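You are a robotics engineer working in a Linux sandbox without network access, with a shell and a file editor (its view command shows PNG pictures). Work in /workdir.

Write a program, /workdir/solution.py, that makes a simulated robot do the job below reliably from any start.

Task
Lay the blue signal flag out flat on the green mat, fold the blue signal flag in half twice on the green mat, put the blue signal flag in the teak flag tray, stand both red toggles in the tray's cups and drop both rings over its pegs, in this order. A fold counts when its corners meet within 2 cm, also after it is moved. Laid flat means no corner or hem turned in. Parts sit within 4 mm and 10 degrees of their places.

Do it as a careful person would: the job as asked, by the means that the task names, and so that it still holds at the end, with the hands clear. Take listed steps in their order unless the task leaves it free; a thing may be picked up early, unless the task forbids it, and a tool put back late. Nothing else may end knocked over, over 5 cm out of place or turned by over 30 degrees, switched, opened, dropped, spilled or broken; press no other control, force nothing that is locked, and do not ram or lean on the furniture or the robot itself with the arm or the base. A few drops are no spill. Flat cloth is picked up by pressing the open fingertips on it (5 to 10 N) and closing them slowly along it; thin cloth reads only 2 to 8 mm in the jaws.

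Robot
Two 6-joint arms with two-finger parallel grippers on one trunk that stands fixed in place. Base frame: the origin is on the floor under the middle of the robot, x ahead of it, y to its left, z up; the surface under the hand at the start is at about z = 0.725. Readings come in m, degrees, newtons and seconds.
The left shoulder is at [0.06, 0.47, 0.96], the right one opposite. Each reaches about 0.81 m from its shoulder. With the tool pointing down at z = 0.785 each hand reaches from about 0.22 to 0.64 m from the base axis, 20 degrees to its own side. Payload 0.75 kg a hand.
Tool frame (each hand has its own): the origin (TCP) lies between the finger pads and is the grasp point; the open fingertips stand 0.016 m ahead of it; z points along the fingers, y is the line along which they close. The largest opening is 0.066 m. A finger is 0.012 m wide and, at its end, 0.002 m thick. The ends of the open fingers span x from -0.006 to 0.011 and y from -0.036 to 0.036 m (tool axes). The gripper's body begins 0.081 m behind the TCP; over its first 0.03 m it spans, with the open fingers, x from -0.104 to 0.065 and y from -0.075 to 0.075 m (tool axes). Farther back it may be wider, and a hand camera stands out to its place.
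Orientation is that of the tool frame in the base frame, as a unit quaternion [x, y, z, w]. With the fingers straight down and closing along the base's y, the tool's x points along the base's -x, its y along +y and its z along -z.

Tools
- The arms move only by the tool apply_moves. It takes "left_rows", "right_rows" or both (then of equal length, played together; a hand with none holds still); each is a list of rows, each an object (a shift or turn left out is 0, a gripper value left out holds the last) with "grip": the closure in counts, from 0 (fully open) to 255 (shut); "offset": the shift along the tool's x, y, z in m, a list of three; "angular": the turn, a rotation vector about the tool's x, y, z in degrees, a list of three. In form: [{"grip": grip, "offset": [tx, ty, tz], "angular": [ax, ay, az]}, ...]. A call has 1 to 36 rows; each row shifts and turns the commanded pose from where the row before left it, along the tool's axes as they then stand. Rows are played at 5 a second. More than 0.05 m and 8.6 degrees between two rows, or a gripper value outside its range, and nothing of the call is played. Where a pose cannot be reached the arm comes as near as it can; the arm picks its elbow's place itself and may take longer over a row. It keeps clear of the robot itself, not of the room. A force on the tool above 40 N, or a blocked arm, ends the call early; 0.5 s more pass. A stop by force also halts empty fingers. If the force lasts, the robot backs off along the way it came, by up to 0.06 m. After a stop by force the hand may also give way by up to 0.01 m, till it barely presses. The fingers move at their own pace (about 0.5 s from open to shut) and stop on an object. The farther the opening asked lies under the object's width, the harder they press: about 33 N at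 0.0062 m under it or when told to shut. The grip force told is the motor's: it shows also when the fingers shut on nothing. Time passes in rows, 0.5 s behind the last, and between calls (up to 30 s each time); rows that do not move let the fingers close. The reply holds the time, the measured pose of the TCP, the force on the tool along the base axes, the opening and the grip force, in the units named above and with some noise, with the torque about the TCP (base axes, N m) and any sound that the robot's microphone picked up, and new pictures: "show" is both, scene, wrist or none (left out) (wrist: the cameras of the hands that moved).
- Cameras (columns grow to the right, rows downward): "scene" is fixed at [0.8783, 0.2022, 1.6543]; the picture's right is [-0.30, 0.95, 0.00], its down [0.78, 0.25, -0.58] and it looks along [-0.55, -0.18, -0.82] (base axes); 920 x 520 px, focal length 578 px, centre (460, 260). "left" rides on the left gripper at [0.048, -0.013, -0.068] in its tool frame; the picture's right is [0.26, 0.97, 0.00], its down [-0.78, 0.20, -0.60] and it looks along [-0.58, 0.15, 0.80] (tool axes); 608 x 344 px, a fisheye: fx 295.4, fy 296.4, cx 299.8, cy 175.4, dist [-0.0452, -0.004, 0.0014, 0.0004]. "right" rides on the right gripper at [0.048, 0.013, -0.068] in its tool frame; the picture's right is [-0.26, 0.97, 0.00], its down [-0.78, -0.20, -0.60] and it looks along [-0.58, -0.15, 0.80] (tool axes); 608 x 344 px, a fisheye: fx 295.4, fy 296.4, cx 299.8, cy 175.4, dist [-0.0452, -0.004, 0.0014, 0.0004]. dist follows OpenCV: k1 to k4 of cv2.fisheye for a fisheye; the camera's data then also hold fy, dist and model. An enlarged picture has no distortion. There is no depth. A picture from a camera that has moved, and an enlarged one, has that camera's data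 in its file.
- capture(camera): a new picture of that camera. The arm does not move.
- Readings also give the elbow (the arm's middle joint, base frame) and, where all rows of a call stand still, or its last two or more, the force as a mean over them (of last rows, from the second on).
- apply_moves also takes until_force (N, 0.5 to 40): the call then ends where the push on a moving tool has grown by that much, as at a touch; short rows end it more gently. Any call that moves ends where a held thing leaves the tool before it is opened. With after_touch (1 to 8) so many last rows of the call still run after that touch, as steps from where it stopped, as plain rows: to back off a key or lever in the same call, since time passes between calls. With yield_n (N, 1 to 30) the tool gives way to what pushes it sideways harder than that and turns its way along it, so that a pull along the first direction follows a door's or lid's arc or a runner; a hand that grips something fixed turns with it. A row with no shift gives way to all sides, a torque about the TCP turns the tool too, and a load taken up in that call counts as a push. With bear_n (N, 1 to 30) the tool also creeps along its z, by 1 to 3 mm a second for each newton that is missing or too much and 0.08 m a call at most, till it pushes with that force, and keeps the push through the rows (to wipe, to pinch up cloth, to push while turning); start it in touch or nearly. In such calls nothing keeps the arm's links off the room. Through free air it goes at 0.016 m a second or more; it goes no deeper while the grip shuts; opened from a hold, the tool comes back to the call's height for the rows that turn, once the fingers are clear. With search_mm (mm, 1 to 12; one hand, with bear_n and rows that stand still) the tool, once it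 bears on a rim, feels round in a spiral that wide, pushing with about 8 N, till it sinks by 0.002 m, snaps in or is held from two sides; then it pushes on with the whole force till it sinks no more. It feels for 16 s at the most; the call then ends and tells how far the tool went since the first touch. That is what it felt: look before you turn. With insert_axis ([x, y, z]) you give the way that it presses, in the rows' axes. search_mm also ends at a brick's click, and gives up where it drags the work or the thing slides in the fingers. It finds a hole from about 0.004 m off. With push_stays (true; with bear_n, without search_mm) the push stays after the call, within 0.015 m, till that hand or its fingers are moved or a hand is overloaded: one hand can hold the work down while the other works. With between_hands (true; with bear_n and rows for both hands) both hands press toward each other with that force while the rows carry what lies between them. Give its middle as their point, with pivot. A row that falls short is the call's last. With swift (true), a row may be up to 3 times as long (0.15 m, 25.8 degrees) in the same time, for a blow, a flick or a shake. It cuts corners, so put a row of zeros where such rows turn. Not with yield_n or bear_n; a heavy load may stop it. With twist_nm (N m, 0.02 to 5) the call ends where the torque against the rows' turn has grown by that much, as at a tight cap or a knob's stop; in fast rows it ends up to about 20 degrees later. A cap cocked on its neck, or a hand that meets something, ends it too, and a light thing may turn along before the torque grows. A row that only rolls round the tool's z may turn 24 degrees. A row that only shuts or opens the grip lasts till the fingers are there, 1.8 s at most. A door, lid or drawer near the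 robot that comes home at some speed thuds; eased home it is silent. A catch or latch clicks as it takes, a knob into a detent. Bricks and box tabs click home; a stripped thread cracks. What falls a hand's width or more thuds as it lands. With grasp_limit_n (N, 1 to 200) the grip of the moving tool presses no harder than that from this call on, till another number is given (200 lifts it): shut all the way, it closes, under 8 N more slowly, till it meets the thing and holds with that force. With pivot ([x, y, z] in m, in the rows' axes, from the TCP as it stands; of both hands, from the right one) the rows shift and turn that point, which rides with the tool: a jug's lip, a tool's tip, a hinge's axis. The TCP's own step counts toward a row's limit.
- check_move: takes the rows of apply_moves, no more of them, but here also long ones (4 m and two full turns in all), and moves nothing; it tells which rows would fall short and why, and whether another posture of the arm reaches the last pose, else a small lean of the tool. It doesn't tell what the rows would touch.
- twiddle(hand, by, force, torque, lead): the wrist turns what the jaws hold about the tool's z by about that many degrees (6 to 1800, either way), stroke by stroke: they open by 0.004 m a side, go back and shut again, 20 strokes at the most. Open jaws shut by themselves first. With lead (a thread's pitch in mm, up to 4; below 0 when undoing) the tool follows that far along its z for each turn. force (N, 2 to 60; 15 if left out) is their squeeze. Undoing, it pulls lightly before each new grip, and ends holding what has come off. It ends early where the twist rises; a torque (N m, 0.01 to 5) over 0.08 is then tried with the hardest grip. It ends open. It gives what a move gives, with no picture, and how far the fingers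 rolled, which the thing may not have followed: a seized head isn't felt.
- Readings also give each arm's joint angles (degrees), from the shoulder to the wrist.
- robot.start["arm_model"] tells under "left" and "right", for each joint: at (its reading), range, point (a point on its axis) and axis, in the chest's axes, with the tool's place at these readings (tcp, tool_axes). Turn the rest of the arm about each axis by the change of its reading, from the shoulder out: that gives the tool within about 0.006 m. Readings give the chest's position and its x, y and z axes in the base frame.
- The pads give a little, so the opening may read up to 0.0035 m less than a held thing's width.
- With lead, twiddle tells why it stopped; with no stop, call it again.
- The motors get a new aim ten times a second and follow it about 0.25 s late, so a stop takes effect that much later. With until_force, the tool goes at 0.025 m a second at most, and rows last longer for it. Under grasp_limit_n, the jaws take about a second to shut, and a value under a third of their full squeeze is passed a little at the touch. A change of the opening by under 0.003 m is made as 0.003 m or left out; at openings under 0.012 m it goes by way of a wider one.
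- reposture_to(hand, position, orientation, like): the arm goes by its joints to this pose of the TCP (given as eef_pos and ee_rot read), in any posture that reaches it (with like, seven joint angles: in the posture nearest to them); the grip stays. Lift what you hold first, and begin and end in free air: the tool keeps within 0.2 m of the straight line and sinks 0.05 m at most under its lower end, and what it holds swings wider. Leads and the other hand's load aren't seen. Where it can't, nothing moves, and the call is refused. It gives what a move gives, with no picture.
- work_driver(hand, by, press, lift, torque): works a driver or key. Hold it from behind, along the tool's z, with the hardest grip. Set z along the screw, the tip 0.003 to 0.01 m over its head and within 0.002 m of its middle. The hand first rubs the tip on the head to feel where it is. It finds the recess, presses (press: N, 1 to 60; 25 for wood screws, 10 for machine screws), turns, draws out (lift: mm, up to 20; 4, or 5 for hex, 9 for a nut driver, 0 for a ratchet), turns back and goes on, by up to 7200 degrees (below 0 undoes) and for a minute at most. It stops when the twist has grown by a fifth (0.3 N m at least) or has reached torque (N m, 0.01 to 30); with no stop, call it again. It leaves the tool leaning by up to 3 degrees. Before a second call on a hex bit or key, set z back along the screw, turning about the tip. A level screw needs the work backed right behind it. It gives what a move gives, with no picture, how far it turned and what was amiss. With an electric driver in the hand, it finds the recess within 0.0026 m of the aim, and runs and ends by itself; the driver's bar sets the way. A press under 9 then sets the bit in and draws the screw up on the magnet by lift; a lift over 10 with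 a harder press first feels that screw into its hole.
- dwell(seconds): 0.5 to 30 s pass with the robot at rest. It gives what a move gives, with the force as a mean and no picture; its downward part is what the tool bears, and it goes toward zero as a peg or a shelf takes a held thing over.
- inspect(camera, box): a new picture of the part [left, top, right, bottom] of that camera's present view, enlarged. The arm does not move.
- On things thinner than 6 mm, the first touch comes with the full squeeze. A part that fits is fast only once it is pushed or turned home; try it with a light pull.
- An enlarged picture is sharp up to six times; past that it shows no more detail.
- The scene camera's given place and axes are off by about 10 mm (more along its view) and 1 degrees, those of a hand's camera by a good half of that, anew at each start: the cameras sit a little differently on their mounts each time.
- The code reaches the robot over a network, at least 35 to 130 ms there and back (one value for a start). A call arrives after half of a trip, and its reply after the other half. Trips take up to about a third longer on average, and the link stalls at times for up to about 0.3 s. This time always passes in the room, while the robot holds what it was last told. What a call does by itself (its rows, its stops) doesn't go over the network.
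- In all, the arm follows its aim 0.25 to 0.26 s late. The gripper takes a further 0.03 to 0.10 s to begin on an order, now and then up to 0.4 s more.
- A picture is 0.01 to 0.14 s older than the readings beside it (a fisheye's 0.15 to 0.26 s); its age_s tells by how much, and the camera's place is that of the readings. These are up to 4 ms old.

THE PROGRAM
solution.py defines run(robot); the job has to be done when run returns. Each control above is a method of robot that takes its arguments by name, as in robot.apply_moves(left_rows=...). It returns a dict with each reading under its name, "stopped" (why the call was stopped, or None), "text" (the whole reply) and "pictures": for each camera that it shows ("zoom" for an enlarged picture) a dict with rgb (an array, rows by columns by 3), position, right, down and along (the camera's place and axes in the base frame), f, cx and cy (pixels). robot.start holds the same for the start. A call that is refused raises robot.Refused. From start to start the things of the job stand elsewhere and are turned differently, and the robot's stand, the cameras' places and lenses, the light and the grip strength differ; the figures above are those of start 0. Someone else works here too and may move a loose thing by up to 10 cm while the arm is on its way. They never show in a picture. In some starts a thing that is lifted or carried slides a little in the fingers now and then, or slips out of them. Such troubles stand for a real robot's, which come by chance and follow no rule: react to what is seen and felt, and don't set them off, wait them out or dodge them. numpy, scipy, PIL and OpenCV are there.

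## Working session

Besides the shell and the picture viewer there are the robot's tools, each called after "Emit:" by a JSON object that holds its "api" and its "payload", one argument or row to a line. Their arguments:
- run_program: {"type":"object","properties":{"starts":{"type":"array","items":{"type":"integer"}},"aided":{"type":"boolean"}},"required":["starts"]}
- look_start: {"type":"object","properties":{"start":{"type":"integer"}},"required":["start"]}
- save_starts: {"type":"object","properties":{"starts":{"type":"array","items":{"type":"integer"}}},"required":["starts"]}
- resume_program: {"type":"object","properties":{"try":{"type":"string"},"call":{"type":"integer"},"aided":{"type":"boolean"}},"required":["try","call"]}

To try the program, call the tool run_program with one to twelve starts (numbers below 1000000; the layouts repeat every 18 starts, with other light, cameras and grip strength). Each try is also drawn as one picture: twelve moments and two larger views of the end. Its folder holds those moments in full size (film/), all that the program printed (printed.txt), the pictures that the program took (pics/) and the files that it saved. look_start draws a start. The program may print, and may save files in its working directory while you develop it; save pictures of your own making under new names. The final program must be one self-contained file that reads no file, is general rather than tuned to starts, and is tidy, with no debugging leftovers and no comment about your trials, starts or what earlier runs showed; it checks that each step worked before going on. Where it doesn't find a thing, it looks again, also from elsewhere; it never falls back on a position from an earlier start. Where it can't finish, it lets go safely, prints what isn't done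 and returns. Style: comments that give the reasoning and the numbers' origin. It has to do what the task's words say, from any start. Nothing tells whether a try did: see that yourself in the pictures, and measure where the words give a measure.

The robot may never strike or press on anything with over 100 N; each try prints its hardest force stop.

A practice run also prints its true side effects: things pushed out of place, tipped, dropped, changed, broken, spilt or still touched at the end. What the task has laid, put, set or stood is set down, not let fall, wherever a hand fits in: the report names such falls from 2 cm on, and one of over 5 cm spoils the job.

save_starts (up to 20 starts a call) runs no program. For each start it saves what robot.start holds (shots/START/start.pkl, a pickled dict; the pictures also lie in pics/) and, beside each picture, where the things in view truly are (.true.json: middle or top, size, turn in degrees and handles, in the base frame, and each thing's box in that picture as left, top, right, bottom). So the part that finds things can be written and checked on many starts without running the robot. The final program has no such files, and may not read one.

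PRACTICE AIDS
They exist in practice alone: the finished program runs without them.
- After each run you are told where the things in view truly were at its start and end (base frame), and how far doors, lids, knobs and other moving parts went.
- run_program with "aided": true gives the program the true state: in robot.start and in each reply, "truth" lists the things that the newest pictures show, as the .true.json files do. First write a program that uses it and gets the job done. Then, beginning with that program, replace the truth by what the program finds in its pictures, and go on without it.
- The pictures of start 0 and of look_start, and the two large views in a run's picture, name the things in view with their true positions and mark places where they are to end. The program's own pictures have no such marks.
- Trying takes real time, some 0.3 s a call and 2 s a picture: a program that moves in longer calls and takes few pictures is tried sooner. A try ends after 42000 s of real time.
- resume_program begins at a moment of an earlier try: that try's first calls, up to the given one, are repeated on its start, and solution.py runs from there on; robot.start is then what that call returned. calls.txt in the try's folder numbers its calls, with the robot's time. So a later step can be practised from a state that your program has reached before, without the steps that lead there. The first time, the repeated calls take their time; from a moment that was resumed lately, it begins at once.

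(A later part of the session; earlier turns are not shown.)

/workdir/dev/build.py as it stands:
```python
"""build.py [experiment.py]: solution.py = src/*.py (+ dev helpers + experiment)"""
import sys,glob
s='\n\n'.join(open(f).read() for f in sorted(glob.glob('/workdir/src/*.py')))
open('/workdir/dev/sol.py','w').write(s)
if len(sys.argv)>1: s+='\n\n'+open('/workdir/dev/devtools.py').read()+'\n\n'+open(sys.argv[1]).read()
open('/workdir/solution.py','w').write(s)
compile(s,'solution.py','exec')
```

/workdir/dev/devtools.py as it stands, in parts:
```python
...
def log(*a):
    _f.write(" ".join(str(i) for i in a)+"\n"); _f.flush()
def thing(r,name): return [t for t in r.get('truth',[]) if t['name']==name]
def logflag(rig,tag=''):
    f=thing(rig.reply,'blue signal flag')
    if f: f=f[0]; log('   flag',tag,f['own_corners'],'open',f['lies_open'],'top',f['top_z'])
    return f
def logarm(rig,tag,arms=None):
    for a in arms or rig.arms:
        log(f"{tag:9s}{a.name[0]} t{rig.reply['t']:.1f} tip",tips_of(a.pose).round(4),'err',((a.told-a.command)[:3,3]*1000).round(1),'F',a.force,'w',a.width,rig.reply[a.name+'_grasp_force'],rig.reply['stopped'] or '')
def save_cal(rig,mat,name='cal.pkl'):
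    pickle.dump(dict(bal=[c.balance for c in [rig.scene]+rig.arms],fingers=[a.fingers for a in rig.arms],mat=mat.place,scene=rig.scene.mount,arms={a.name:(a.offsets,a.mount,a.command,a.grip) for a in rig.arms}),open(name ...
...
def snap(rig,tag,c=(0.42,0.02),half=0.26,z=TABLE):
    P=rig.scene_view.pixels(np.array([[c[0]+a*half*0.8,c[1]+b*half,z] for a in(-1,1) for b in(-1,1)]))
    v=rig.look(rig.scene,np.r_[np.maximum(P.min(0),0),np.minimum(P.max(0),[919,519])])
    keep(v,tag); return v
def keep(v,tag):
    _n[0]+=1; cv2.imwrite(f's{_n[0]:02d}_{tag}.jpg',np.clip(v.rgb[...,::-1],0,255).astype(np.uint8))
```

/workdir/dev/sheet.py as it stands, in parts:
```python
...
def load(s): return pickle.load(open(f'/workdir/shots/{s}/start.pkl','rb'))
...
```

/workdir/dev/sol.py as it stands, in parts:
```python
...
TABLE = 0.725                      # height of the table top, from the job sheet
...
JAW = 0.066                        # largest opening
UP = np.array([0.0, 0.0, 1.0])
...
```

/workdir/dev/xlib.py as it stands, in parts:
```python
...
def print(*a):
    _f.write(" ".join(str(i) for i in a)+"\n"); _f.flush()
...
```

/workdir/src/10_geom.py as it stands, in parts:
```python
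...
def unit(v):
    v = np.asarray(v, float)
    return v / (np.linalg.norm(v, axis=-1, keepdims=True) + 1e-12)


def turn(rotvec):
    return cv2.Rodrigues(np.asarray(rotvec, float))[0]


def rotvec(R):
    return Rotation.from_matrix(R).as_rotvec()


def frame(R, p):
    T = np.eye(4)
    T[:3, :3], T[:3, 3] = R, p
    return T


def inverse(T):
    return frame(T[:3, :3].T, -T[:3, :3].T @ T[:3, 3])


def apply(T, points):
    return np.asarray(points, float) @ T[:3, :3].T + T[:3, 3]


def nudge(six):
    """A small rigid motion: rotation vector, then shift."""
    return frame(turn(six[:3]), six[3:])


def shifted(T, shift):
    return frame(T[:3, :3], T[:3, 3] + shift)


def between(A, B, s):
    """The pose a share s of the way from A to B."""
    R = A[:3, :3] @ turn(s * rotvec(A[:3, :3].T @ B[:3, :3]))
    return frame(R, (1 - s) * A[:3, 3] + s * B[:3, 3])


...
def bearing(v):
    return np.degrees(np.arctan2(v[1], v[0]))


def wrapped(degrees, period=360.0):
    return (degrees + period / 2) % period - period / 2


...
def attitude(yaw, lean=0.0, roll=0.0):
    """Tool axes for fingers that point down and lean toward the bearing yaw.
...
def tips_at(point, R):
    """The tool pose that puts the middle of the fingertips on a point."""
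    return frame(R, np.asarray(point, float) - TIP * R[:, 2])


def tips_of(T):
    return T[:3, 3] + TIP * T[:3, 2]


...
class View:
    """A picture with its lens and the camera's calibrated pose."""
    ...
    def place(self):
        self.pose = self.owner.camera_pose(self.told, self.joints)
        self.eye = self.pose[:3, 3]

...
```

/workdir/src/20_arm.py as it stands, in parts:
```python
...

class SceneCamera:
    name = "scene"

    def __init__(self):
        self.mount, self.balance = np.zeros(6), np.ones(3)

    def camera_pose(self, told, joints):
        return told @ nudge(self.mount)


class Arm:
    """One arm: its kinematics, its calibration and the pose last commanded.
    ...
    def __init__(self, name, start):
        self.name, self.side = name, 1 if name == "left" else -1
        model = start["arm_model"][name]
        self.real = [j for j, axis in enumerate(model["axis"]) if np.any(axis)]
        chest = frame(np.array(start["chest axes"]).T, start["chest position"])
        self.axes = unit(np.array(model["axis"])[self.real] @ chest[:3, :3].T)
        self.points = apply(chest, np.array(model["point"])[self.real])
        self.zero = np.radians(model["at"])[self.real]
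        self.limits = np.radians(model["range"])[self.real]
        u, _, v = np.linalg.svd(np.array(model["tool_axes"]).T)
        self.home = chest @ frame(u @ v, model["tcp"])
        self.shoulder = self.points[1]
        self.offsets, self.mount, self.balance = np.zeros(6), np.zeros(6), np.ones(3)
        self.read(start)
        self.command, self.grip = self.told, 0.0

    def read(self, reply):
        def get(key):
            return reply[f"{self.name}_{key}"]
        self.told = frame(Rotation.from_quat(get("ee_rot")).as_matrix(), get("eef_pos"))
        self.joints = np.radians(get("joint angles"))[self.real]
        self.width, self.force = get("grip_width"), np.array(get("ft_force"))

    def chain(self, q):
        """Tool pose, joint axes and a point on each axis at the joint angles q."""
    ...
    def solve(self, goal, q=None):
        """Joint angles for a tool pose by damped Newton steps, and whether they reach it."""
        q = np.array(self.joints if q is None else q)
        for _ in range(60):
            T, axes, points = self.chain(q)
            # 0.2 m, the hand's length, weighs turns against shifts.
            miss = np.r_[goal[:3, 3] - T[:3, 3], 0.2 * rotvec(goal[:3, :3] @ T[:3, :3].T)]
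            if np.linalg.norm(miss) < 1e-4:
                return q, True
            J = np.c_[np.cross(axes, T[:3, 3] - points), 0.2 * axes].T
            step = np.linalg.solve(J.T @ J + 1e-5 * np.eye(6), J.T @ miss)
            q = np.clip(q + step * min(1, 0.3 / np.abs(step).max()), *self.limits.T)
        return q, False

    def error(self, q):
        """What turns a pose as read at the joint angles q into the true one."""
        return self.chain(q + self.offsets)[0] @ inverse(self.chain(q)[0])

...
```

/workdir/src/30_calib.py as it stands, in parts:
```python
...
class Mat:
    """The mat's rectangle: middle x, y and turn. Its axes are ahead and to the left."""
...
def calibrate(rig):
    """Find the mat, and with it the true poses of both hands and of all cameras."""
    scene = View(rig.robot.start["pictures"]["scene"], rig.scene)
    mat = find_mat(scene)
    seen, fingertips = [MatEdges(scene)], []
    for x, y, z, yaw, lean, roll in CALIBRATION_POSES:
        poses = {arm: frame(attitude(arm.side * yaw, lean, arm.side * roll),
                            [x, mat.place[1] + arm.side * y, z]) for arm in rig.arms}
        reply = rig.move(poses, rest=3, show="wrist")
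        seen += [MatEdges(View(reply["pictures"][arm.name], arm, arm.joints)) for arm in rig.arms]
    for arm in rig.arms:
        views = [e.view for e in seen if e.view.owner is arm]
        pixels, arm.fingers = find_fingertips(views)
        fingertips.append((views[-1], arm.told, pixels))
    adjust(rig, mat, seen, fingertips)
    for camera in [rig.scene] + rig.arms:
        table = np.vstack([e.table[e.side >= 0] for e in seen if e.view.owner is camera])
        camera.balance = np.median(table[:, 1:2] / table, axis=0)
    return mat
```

```bash
cd /workdir/src; python3 - <<'E'
s=open('20_arm.py').read()
a=s.index('    def error(self, q):')
s=s[:a]+'''    def posture(self, goal):
        """The usual joint angles (elbow up, wrist bent down) for a pose, or None."""
        azimuth = self.outward(goal[:3, 3] - HAND * goal[:3, 2])
        roll = wrapped(bearing(goal[:3, 1]) - 90 - azimuth)
        q, reached = self.solve(goal, np.radians([-self.side * azimuth, 20, 100, 0, 60,
                                                  self.side * roll]))
        return q if reached else None

    def error(self, q):
        """What turns a pose as read at the joint angles q into the true one."""
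        return self.chain(q + self.offsets)[0] @ inverse(self.chain(q)[0])

    def camera_pose(self, told, joints):
        return self.error(joints) @ told @ nudge(self.mount)

    @property
    def pose(self):
        return self.chain(self.joints + self.offsets)[0]

    def outward(self, point):
        return bearing(np.asarray(point)[:2] - self.shoulder[:2])

    def stretch(self, goal):
        """Distance from shoulder to wrist; the arm is straight at 0.606 m."""
        return np.linalg.norm(goal[:3, 3] - HAND * goal[:3, 2] - self.shoulder)

    def line(self, goals, counts):
        """Joint angles (as read) along straight lines through true poses."""
        q, last, track = self.joints + self.offsets, self.pose, []
        for goal, n in zip(goals, counts):
            for i in range(n):
                q = self.solve(between(last, goal, (i + 1) / n), q)[0]
                track.append(q - self.offsets)
            last = goal
        return track

    def commands(self, track):
        """Joint commands for a track: each joint is led by as much as friction holds it back."""
        lead, last, out = self.command - self.joints, self.joints, []
        for q in track:
            lead = np.clip(lead + 6 * (q - last), -STICTION, STICTION)
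            out.append(q + lead)
            last = q
        return out

    def reckon(self, track):
        """Correct the command, which the robot does not report, after a move in free air.

        Pressing and stops shift it, but a joint that has just moved trails it by its stiction.
        """
        lead = self.command - self.joints
        lately = track[-1] - track[max(len(track) - 4, 0)]
        lead = np.where(np.abs(lately) > 1.5 * STICTION, np.sign(lately) * STICTION, lead)
        self.command = self.joints + np.clip(lead, -2 * STICTION, 2 * STICTION)


class Rig:
    """Both arms and the three cameras behind the robot's calls."""

    def __init__(self, robot):
        self.robot = robot
        self.left, self.right = self.arms = [Arm(n, robot.start) for n in ("left", "right")]
        self.scene = SceneCamera()
        self.reply = robot.start

    def look(self, camera, box=None):
        if box is None:
            picture = self.robot.capture(camera=camera.name)["pictures"][camera.name]
        else:
            box = [int(round(b)) for b in box]
            picture = self.robot.inspect(camera=camera.name, box=box)["pictures"]["zoom"]
        return View(picture, camera, getattr(camera, "joints", None))

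    def play(self, commands, grips=None, **options):
        """Send each arm through its list of joint commands, one row each."""
        rows = {arm: [] for arm in commands}
        for k in range(len(next(iter(commands.values())))):
            ends = {arm: (arm.chain(arm.command)[0], arm.chain(c[k])[0]) for arm, c in commands.items()}
            # A row may shift by 0.05 m and turn by 8.6 degrees; longer ones are split.
            n = max(count_rows(A, B, 0.049, 0.148) for A, B in ends.values())
            for arm, (A, B) in ends.items():
                arm.command = commands[arm][k]
                for i in range(n):
                    step = inverse(between(A, B, i / n)) @ between(A, B, (i + 1) / n)
                    rows[arm].append({"offset": step[:3, 3].round(6).tolist(),
                                      "angular": np.degrees(rotvec(step[:3, :3])).round(4).tolist()})
                    if grips and arm in grips:
                        arm.grip = rows[arm][-1]["grip"] = float(grips[arm][k])
        for first in range(0, len(rows[arm]), 36):
            part = {a.name + "_rows": r[first:first + 36] for a, r in rows.items()}
            self.reply = self.robot.apply_moves(**part, **options)
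            for arm in self.arms:
                arm.read(self.reply)
            if self.reply["stopped"]:
                for arm in commands:
                    arm.command = arm.joints
                break
        return self.reply

    def run(self, tracks, rest=0, free=True, jaws=None, **options):
        """Follow joint tracks, while the jaws go evenly to the given openings."""
        count = len(next(iter(tracks.values())))
        grips = {arm: np.linspace(arm.grip, 255 * (1 - width / JAW), count + 1)[1:]
                 for arm, width in (jaws or {}).items()}
        commands = {arm: arm.commands(track) for arm, track in tracks.items()}
        starts = {arm: arm.joints for arm in tracks}
        reply = self.play({arm: c + c[-1:] * rest for arm, c in commands.items()},
                          {arm: np.r_[g, [g[-1]] * rest] for arm, g in grips.items()}, **options)
        if free and not reply["stopped"] and "bear_n" not in options:
            for arm, track in tracks.items():
                arm.reckon([starts[arm]] + track)
        return reply

    def move(self, paths, speed=0.15, **options):
        """Move on straight lines through true poses, the arms in step; speed is in m/s."""
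        paths = {arm: p if isinstance(p, list) else [p] for arm, p in paths.items()}
        counts = np.max([[count_rows(A, B, speed / 5, 0.13) for A, B in zip([arm.pose] + p, p)]
                         for arm, p in paths.items()], axis=0)
        return self.run({arm: arm.line(p, counts) for arm, p in paths.items()}, **options)

    def settle(self, goals, within=0.001, tries=6, level=False):
        """Work off what is left between the hands and their goals; level: sideways only."""
        for _ in range(tries):
            commands = {}
            for arm, goal in goals.items():
                miss = (tips_of(goal) - tips_of(arm.pose)) * [1, 1, 0.3 if level else 1]
                twist = rotvec(goal[:3, :3] @ arm.pose[:3, :3].T)
                log('  settle',arm.name[0],(miss*1000).round(1),np.degrees(twist).round(1))
                if np.linalg.norm(miss) > within or np.linalg.norm(twist) > 0.02:
                    step = arm.line([goal], [1])[0] - arm.joints
                    lead = arm.command - arm.joints
                    # A joint that has to turn back is first freed of most of its old lead.
                    back = (np.abs(step) > 0.15 * STICTION) & (lead * np.sign(step) < 0.5 * STICTION)
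                    lead = np.where(back, 0.5 * STICTION * np.sign(step), lead)
                    commands[arm] = [arm.joints + lead + step]
            if not commands:
                return True
            self.play(commands)
        return False

    def hold(self, arms, rows, jaws=None, **options):
        """Stand still for so many rows, while the jaws go to the given openings."""
        grips = {arm: np.linspace(arm.grip, 255 * (1 - width / JAW), rows + 1)[1:]
                 for arm, width in (jaws or {}).items()}
        return self.play({arm: [arm.command] * rows for arm in arms}, grips, **options)


def count_rows(A, B, shift, twist):
    """How many rows lead from one pose to another within these steps."""
    return int(np.ceil(max(np.linalg.norm(B[:3, 3] - A[:3, 3]) / shift,
                           np.linalg.norm(rotvec(A[:3, :3].T @ B[:3, :3])) / twist, 1)))
'''
s=s.replace('''        self.read(start)
        self.command, self.grip = self.told, 0.0
''','''        self.joints = self.zero
        self.read(start)
        self.command, self.grip = self.joints, 0.0
''').replace('''        self.joints = np.radians(get("joint angles"))[self.real]
''','''        # The pose is read more finely than the joint angles, so these are refined from it.
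        self.joints = self.solve(self.told, np.radians(get("joint angles"))[self.real])[0]
''').replace("# 0.2 m, the hand's length, weighs","# The hand's length weighs").replace("0.2 * rotvec","HAND * rotvec").replace("0.2 * axes","HAND * axes").replace("< 1e-4:","< 5e-5:")
s=s.replace('''class SceneCamera:''','''HAND = 0.2      # from the wrist's centre to the TCP, as in the arm model
# How far each joint trails its command through friction, measured in free air.
STICTION = np.radians([0.17, 0.9, 0.5, 0.3, 0.5, 0.35])


class SceneCamera:''')
open('20_arm.py','w').write(s)
s=open('30_calib.py').read()
s=s.replace('rig.move(poses, rest=3, show="wrist")','rig.move(poses, 0.23, rest=2, show="wrist")')
open('30_calib.py','w').write(s)
s=open('../dev/devtools.py').read()
s=s.replace("'err',((a.told-a.command)[:3,3]*1000).round(1),","'err',((tips_of(a.pose)-tips_of(goals[a]))*1000).round(1) if goals else '',").replace("def logarm(rig,tag,arms=None):\n    for a in arms or rig.arms:","def logarm(rig,tag,goals=None):\n    for a in goals or rig.arms:")
s+="START=int(os.getcwd().split('start')[-1].split('_')[0])\n"
open('../dev/devtools.py','w').write(s)
E
cat > ../dev/x3.py <<'E'
V=START//18
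def corners(rig,off): return np.c_[np.array(thing(rig.reply,'blue signal flag')[0]['own_corners'])[:,:2]+off,np.full(4,TABLE)]
def press(rig,G,w,force=7):
    up={a:shifted(T,UP*0.035) for a,T in G.items()}
    rig.move(up,0.22,jaws={a:w for a in G}); logarm(rig,'above',up)
    dn={a:shifted(T,UP*0.002) for a,T in G.items()}
    rig.move(dn,0.06,free=False); logarm(rig,'down',dn)
    rig.hold(list(G),4,bear_n=force); logarm(rig,'bear',G)
def slide(rig,shifts,n,**k):
    "relative, keeps the press"
    C={}
    for a,(d,rot) in shifts.items():
        T0=a.chain(a.command)[0]; T1=tips_at(tips_of(T0)+d,turn(UP*rot)@T0[:3,:3]); q=a.command; C[a]=[]
        for i in range(n): q=a.solve(between(T0,T1,(i+1)/n),q)[0]; C[a].append(q)
    w=k.pop('w',None)
    return rig.play(C,None if w is None else {a:np.linspace(a.grip,255*(1-w/JAW),n+1)[1:] for a in C},**k)
def run(robot):
    rig=Rig(robot); L,R=rig.arms
    mat=calibrate(rig); save_cal(rig,mat); rig.scene_view=View(robot.start['pictures']['scene'],rig.scene)
    off=mat.place[:2]-thing(robot.start,'green mat')[0]['top'][:2]; log('V',V,'mat',mat.place,off)
    C=corners(rig,off); my=mat.place[1]
    eL=unit(C[3]-C[0]); eR=unit(C[2]-C[1])
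    pL=C[0]+0.12*eL+0.012*np.cross(eL,UP); pR=C[1]+0.14*eR-0.02*np.cross(eR,UP)
    G={L:tips_at(pL,attitude(bearing(eL)-90,20)),R:tips_at(pR,attitude(bearing(eR)+90,20))}
    rig.move({a:shifted(T,UP*0.08) for a,T in G.items()},0.22)
    press(rig,G,JAW,force=[7,5,9][V%3])
    W=0.38
    dL=np.array([0,my+W/2-0.012-pL[1],0]); dR=np.array([0,my-W/2+0.02-pR[1],0])
    slide(rig,{L:(dL,-np.radians(bearing(eL))),R:(dR,-np.radians(bearing(eR)))},10,bear_n=[7,5,9][V%3]); logarm(rig,'drag'); logflag(rig)
    for i in range(2):
        slide(rig,{L:(np.array([0,0.006,0]),0),R:(np.array([0,-0.006,0]),0)},2,bear_n=[7,5,9][V%3]); logarm(rig,'drag'); logflag(rig)
    G={a:shifted(a.pose,UP*0.06) for a in rig.arms}; rig.move(G); logarm(rig,'up',G); logflag(rig,'FLAT'); snap(rig,'flat')
    # fold 1
    ang,w,endlean,h=[(0,.03,0,.12),(45,.03,0,.12),(90,.03,0,.12),(0,.02,0,.12),(45,.02,0,.12),(90,.02,0,.12),(0,.045,0,.12),(45,.045,0,.12),(0,.03,35,.12),(45,.03,35,.12),(90,.03,35,.12),(45,.03,35,.08)][V%12]
    C=corners(rig,off); G={};U={};tg={}
    for a,c,n in ((L,C[3],C[0]),(R,C[2],C[1])):
        u=np.array([-np.sin(np.radians(ang)),-a.side*np.cos(np.radians(ang)),0]); U[a]=u
        outer=c+np.array([-0.011,-a.side*0.011,0]); inner=outer+w*u
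        G[a]=tips_at(outer+u*w/2,attitude(-a.side*ang,15))
        tg[a]=n+(inner-c)*[-1,1,0]
    rig.move({a:shifted(T,UP*0.06) for a,T in G.items()},0.22)
    press(rig,G,w); keep(rig.look(L),'Lpress')
    slide(rig,{a:(U[a]*w/2,0) for a in G},5,w=0,bear_n=7); logarm(rig,'shut'); logflag(rig); 
    P={}
    for a in G:
        p0=tips_of(a.pose);R0=a.pose[:3,:3];R1=turn([0,-np.radians(endlean),0])@attitude(-a.side*ang,0); P[a]=[]
        for s in np.linspace(0,1,11)[1:]:
            p=p0+(tg[a]-p0)*(1-np.cos(np.pi*s))/2+UP*(h*np.sin(np.pi*s)+0.014*s)
            P[a].append(tips_at(p,between(frame(R0,p),frame(R1,p),s)[:3,:3]))
    rig.move({a:P[a][:2] for a in G},0.1); logarm(rig,'lift',{a:P[a][1] for a in G}); logflag(rig)
    rig.move({a:P[a][2:5] for a in G},0.1); logflag(rig); snap(rig,'apex')
    rig.move({a:P[a][5:] for a in G},0.1); logarm(rig,'laid',{a:P[a][-1] for a in G}); logflag(rig); keep(rig.look(L),'Llaid')
    rig.hold(list(G),3,jaws={a:0.03 for a in G}); logflag(rig)
    rig.move({a:shifted(a.pose,UP*0.1+[0,a.side*0.03,0]) for a in G}); logflag(rig,'FOLD1'); snap(rig,'fold1')
    # fold 2
    ang,w,along=[(0,.03,.5),(90,.03,.5),(0,.045,.5),(90,.045,.5),(0,.066,.5),(90,.066,.5),(0,.03,.15),(90,.03,.15),(0,.045,.15),(90,.045,.2),(45,.045,.15),(90,.066,.3)][(V*5)%12]
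    log('fold2',ang,w,along)
    rig.move({R:frame(attitude(0),[0.3,-0.4,0.95])},0.22)
    C=corners(rig,off); x0=max(C[0][0],C[3][0]); yl=min(C[0][1],C[3][1]); yr=(C[1][1]+C[2][1])/2
    u=np.array([np.sin(np.radians(ang)),-np.cos(np.radians(ang)),0])
    mid=np.array([x0+along*0.145,yl-0.013,TABLE])+np.array([0,u[1]*w/2,0])
    G={L:tips_at(mid,attitude(-ang if ang!=45 else 45,10))}
    rig.move({a:shifted(T,UP*0.07) for a,T in G.items()},0.22)
    press(rig,G,w,force=8); keep(rig.look(L),'Lpress2')
    slide(rig,{L:(np.array([0,u[1]*w/2,0]),0)},6,w=0,bear_n=8); logarm(rig,'shut',G); logflag(rig)
    p0=tips_of(L.pose);R0=L.pose[:3,:3]; t=np.array([p0[0],yr+(yl-p0[1]),TABLE]); R1=turn([-np.radians(25),0,0])@attitude(-ang if ang!=45 else 45,0); P=[]
    for s in np.linspace(0,1,11)[1:]:
        p=p0+(t-p0)*(1-np.cos(np.pi*s))/2+UP*(0.14*np.sin(np.pi*s)+0.025*s)
        P.append(tips_at(p,between(frame(R0,p),frame(R1,p),s)[:3,:3]))
    rig.move({L:P[:4]},0.1); logflag(rig); snap(rig,'apex2')
    rig.move({L:P[4:]},0.1); logarm(rig,'laid',{L:P[-1]}); logflag(rig)
    rig.hold([L],3,jaws={L:0.03})
    rig.move({L:[shifted(L.pose,UP*0.08),shifted(L.pose,[0,0.2,0.2])]},0.2); logflag(rig,'FOLD2'); snap(rig,'fold2',(0.36,-0.05),0.2)
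E
cd ..; python3 dev/build.py dev/x3.py; cat > dev/fake.py <<'E'
"""A kinematic stand-in for syntax/reach checks: replays pictures, moves perfectly."""
import pickle,sys,os,numpy as np,json
from scipy.spatial.transform import Rotation as Rot
class Fake:
    class Refused(Exception): pass
    def __init__(s,start):
        s.start=pickle.load(open(f'/workdir/shots/{start}/start.pkl','rb')); s.start['truth']=json.load(open(f'/workdir/shots/{start}/pics/000_scene.true.json'))['things']; s.r=dict(s.start)
    def apply_moves(s,**k):
        r=dict(s.r)
        for h in('left','right'):
            p=np.array(r[h+'_eef_pos']);R=Rot.from_quat(r[h+'_ee_rot']);rows=k.get(h+'_rows',[]); assert len(rows)<=36
            for w in rows:
                assert np.linalg.norm(w['offset'])<=0.05 and np.linalg.norm(w['angular'])<=8.6 and 0<=w.get('grip',0)<=255,w
                p=p+R.apply(w['offset']);R=R*Rot.from_rotvec(w['angular'],degrees=True); r['t']+=0.2/len([x for x in k if x.endswith('rows')])
                a=s.arms[h]; q,ok=a.solve(s.S.frame(R.as_matrix(),p),np.radians(r[h+'_joint angles'])[a.real]); 
                if not ok: print('unreachable',h,p)
                J=np.zeros(7);J[a.real]=np.degrees(q);r[h+'_joint angles']=J
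                if 'grip' in w: r[h+'_grip_width']=0.066*(1-w['grip']/255)
            r[h+'_eef_pos']=p;r[h+'_ee_rot']=R.as_quat()
        r['t']+=0.5; s.r=r; return r
    def capture(s,camera): return s.r
    def inspect(s,camera,box): return {'pictures':{'zoom':s.start['pictures'][camera]}}
if __name__=='__main__':
    st=int(sys.argv[1]); d=f'/tmp/fake_start{st}'; os.makedirs(d,exist_ok=True); os.chdir(d); sys.path.insert(0,'/workdir')
    import solution as S
    f=Fake(st%18); f.S=S; f.arms={h:S.Arm(h,f.start) for h in('left','right')}
    def cal(rig):
        for a in rig.arms: a.fingers=None
        return S.Mat(*f.start['truth'][1]['top'][:2],0)
    S.calibrate=cal; S.run(f); print('t',f.r['t'])
E
python3 dev/fake.py 0; python3 dev/fake.py 180
```

```text
unreachable left [0.5572 0.0609 0.7951]
unreachable left [0.555  0.0681 0.7627]
unreachable left [0.5544 0.0684 0.7531]
unreachable left [0.5527 0.0645 0.7521]
unreachable left [0.5534 0.0633 0.7513]
unreachable left [0.5542 0.0622 0.7507]
unreachable left [0.555  0.0609 0.7503]
unreachable left [0.5558 0.0597 0.7499]
unreachable left [0.5558 0.0597 0.7499]
unreachable left [0.5558 0.0597 0.7499]
unreachable left [0.5558 0.0597 0.7499]
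unreachable left [0.5558 0.0597 0.7499]
unreachable left [0.561  0.052  0.7743]
unreachable left [0.5634 0.0467 0.7891]
unreachable left [0.5593 0.0474 0.7799]
unreachable left [0.5539 0.0493 0.7681]
unreachable left [0.5433 0.052  0.883 ]
unreachable left [0.537  0.0561 0.8993]
unreachable left [0.527  0.054  0.9122]
unreachable left [0.5212 0.0527 0.9313]
unreachable left [0.5104 0.0613 0.9101]
unreachable left [0.4996 0.0699 0.889 ]
unreachable left [0.4798 0.0824 0.8903]
unreachable left [0.4576 0.0959 0.8947]
unreachable left [0.4411 0.1042 0.8998]
unreachable left [0.4385 0.1016 0.9   ]
unreachable left [0.436  0.0992 0.9003]
unreachable left [0.4338 0.097  0.9007]
unreachable left [0.4321 0.0953 0.9013]
unreachable left [0.4292 0.094  0.9194]
unreachable left [0.4285 0.0933 0.9203]
unreachable left [0.4288 0.0937 0.9214]
unreachable left [0.4297 0.0946 0.9226]
unreachable left [0.4314 0.0965 0.9251]
unreachable left [0.4332 0.0985 0.9281]
unreachable left [0.4346 0.1002 0.9318]
unreachable left [0.4353 0.1012 0.935 ]
unreachable left [0.4354 0.1017 0.9385]
unreachable left [0.4349 0.1016 0.9423]
unreachable left [0.4345 0.1015 0.9447]
unreachable left [0.4338 0.1011 0.9473]
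unreachable left [0.4329 0.1005 0.9499]
unreachable left [0.433  0.1007 0.9511]
unreachable left [0.433  0.101  0.9524]
unreachable left [0.433  0.101  0.9524]
unreachable left [0.433  0.101  0.9524]
unreachable left [0.433  0.101  0.9524]
unreachable left [0.4373 0.1104 0.9927]
unreachable left [0.4354 0.1182 1.0163]
unreachable left [0.4326 0.1308 1.0417]
unreachable left [0.432  0.1395 1.0628]
unreachable left [0.4449 0.1384 1.0172]
unreachable left [0.4563 0.1382 0.988 ]
unreachable left [0.4677 0.1379 0.9596]
unreachable left [0.479  0.1375 0.9322]
unreachable left [0.4904 0.1369 0.9055]
unreachable left [0.503  0.1353 0.8874]
unreachable left [0.5185 0.1315 0.8838]
unreachable left [0.5349 0.1271 0.8822]
unreachable left [0.5518 0.1224 0.8827]
unreachable left [0.5693 0.1175 0.8852]
unreachable left [0.5814 0.1031 0.8905]
unreachable left [0.595  0.0919 0.8975]
unreachable left [0.6081 0.0812 0.9061]
unreachable left [0.6204 0.071  0.9163]
unreachable left [0.632  0.0614 0.928 ]
unreachable left [0.6317 0.0622 0.9382]
unreachable left [0.6421 0.0547 0.9163]
unreachable left [0.6388 0.058  0.9278]
unreachable left [0.6404 0.0574 0.9295]
unreachable left [0.642  0.0567 0.9312]
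unreachable left [0.6436 0.0561 0.9329]
unreachable left [0.6452 0.0555 0.9346]
unreachable left [0.6468 0.0549 0.9363]
unreachable left [0.6483 0.0544 0.938 ]
unreachable left [0.6497 0.0536 0.9397]
unreachable left [0.651  0.0529 0.9414]
unreachable left [0.6524 0.0522 0.9431]
unreachable left [0.6536 0.0515 0.9448]
unreachable left [0.6549 0.0508 0.9466]
unreachable left [0.6562 0.0501 0.9483]
unreachable left [0.6574 0.0494 0.95  ]
unreachable left [0.6574 0.0494 0.95  ]
unreachable left [0.6574 0.0494 0.95  ]
unreachable left [0.6574 0.0494 0.95  ]
unreachable left [0.6574 0.0494 0.95  ]
unreachable left [0.6572 0.047  0.9506]
unreachable left [0.6563 0.0452 0.9505]
unreachable left [0.6552 0.0434 0.9503]
unreachable left [0.654  0.0417 0.9497]
unreachable left [0.6524 0.0404 0.9489]
unreachable left [0.6503 0.0395 0.9511]
unreachable left [0.6277 0.0562 0.9538]
unreachable left [0.6199 0.0602 0.9837]
unreachable left [0.61   0.0664 0.9897]
unreachable left [0.5986 0.0672 0.9976]
unreachable left [0.5875 0.0681 1.0051]
unreachable left [0.5795 0.064  1.0073]
unreachable left [0.5723 0.0608 1.0094]
unreachable left [0.5777 0.0458 0.9911]
unreachable left [0.5743 0.0378 0.9886]
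unreachable left [0.5778 0.0328 0.9929]
unreachable left [0.5771 0.0311 1.0037]
unreachable left [0.5766 0.0293 1.0146]
unreachable left [0.5762 0.0275 1.0256]
unreachable left [0.5759 0.0256 1.0367]
unreachable left [0.5758 0.0236 1.0479]
unreachable left [0.5757 0.0216 1.0592]
unreachable left [0.5756 0.0196 1.0705]
unreachable left [0.5756 0.0177 1.0819]
unreachable left [0.5756 0.0158 1.0932]
unreachable left [ 0.5925 -0.0058  1.0788]
unreachable left [ 0.5962 -0.0165  1.0752]
unreachable left [ 0.5999 -0.0271  1.0714]
unreachable left [ 0.6058 -0.0388  1.0666]
unreachable left [ 0.6033 -0.0436  1.0706]
unreachable left [ 0.6004 -0.048   1.075 ]
unreachable left [ 0.5981 -0.0516  1.08  ]
unreachable left [ 0.5957 -0.055   1.0849]
unreachable left [ 0.5931 -0.0583  1.0899]
unreachable left [ 0.5918 -0.0599  1.0949]
unreachable left [ 0.5905 -0.0614  1.0999]
unreachable left [ 0.589  -0.0627  1.1048]
unreachable left [ 0.5897 -0.0613  1.1094]
unreachable left [ 0.5888 -0.0616  1.1138]
unreachable left [ 0.5877 -0.0617  1.1181]
unreachable left [ 0.5877 -0.0617  1.1181]
unreachable left [ 0.5877 -0.0617  1.1181]
unreachable left [ 0.5877 -0.0617  1.1181]
unreachable left [ 0.5697 -0.045   1.1052]
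unreachable left [ 0.5516 -0.0282  1.0924]
unreachable left [ 0.529  -0.0076  1.0765]
unreachable left [0.5265 0.0229 1.0703]
unreachable left [0.5257 0.0554 1.0571]
unreachable left [0.5538 0.0325 1.0699]
unreachable left [0.5819 0.0097 1.0827]
unreachable left [ 0.6099 -0.0132  1.0955]
unreachable left [0.6156 0.0035 1.0931]
unreachable left [0.6244 0.0236 1.0898]
unreachable left [0.6373 0.0466 1.0852]
t 54.20000000000036
unreachable left [0.5927 0.088  0.8741]
unreachable left [0.5959 0.0869 0.8738]
unreachable left [0.5992 0.0856 0.875 ]
unreachable left [0.6023 0.0844 0.8762]
unreachable left [0.6036 0.0844 0.8831]
unreachable left [0.6035 0.0832 0.887 ]
unreachable left [0.6032 0.0821 0.8891]
unreachable left [0.6029 0.0811 0.8904]
unreachable left [0.6029 0.0806 0.8913]
unreachable left [0.603  0.0802 0.892 ]
unreachable left [0.6031 0.0799 0.8925]
unreachable left [0.6031 0.0795 0.893 ]
unreachable left [0.6032 0.0793 0.8934]
unreachable left [0.6033 0.079  0.8937]
unreachable left [0.6034 0.0788 0.894 ]
unreachable left [0.6035 0.0785 0.8942]
unreachable left [0.6036 0.0784 0.8944]
unreachable left [0.6036 0.0784 0.8944]
unreachable left [0.6036 0.0784 0.8944]
unreachable left [0.6036 0.0784 0.8944]
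unreachable left [0.6036 0.0784 0.8944]
unreachable left [0.599  0.0705 0.893 ]
unreachable left [0.597  0.0682 0.8953]
unreachable left [0.5955 0.0656 0.8983]
unreachable left [0.5939 0.0631 0.9002]
unreachable left [0.5424 0.0217 0.8977]
unreachable left [0.5423 0.0165 0.8959]
unreachable left [0.5425 0.0111 0.8977]
unreachable left [0.5435 0.0061 0.8998]
unreachable left [0.5445 0.0012 0.9021]
unreachable left [ 0.5454 -0.0037  0.9044]
unreachable left [ 0.5497 -0.0048  0.9069]
unreachable left [ 0.5514 -0.0085  0.9094]
unreachable left [ 0.5529 -0.0122  0.9121]
unreachable left [ 0.5549 -0.0146  0.9145]
unreachable left [ 0.5568 -0.0169  0.9171]
unreachable left [ 0.5586 -0.0191  0.9197]
unreachable left [ 0.5586 -0.0191  0.9197]
unreachable left [ 0.5586 -0.0191  0.9197]
unreachable left [ 0.5586 -0.0191  0.9197]
unreachable left [ 0.5517 -0.0102  0.9729]
unreachable left [ 0.5441 -0.0028  1.0082]
unreachable left [0.5505 0.0208 1.0327]
unreachable left [0.5566 0.048  1.0566]
unreachable left [0.5339 0.0756 0.9958]
unreachable left [0.5226 0.0894 0.9655]
unreachable left [0.5113 0.1033 0.9351]
unreachable left [0.5    0.1171 0.9047]
unreachable left [0.493  0.1501 0.9134]
unreachable left [0.4925 0.1791 0.9228]
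unreachable left [0.5024 0.1952 0.9278]
t 51.000000000000256
```

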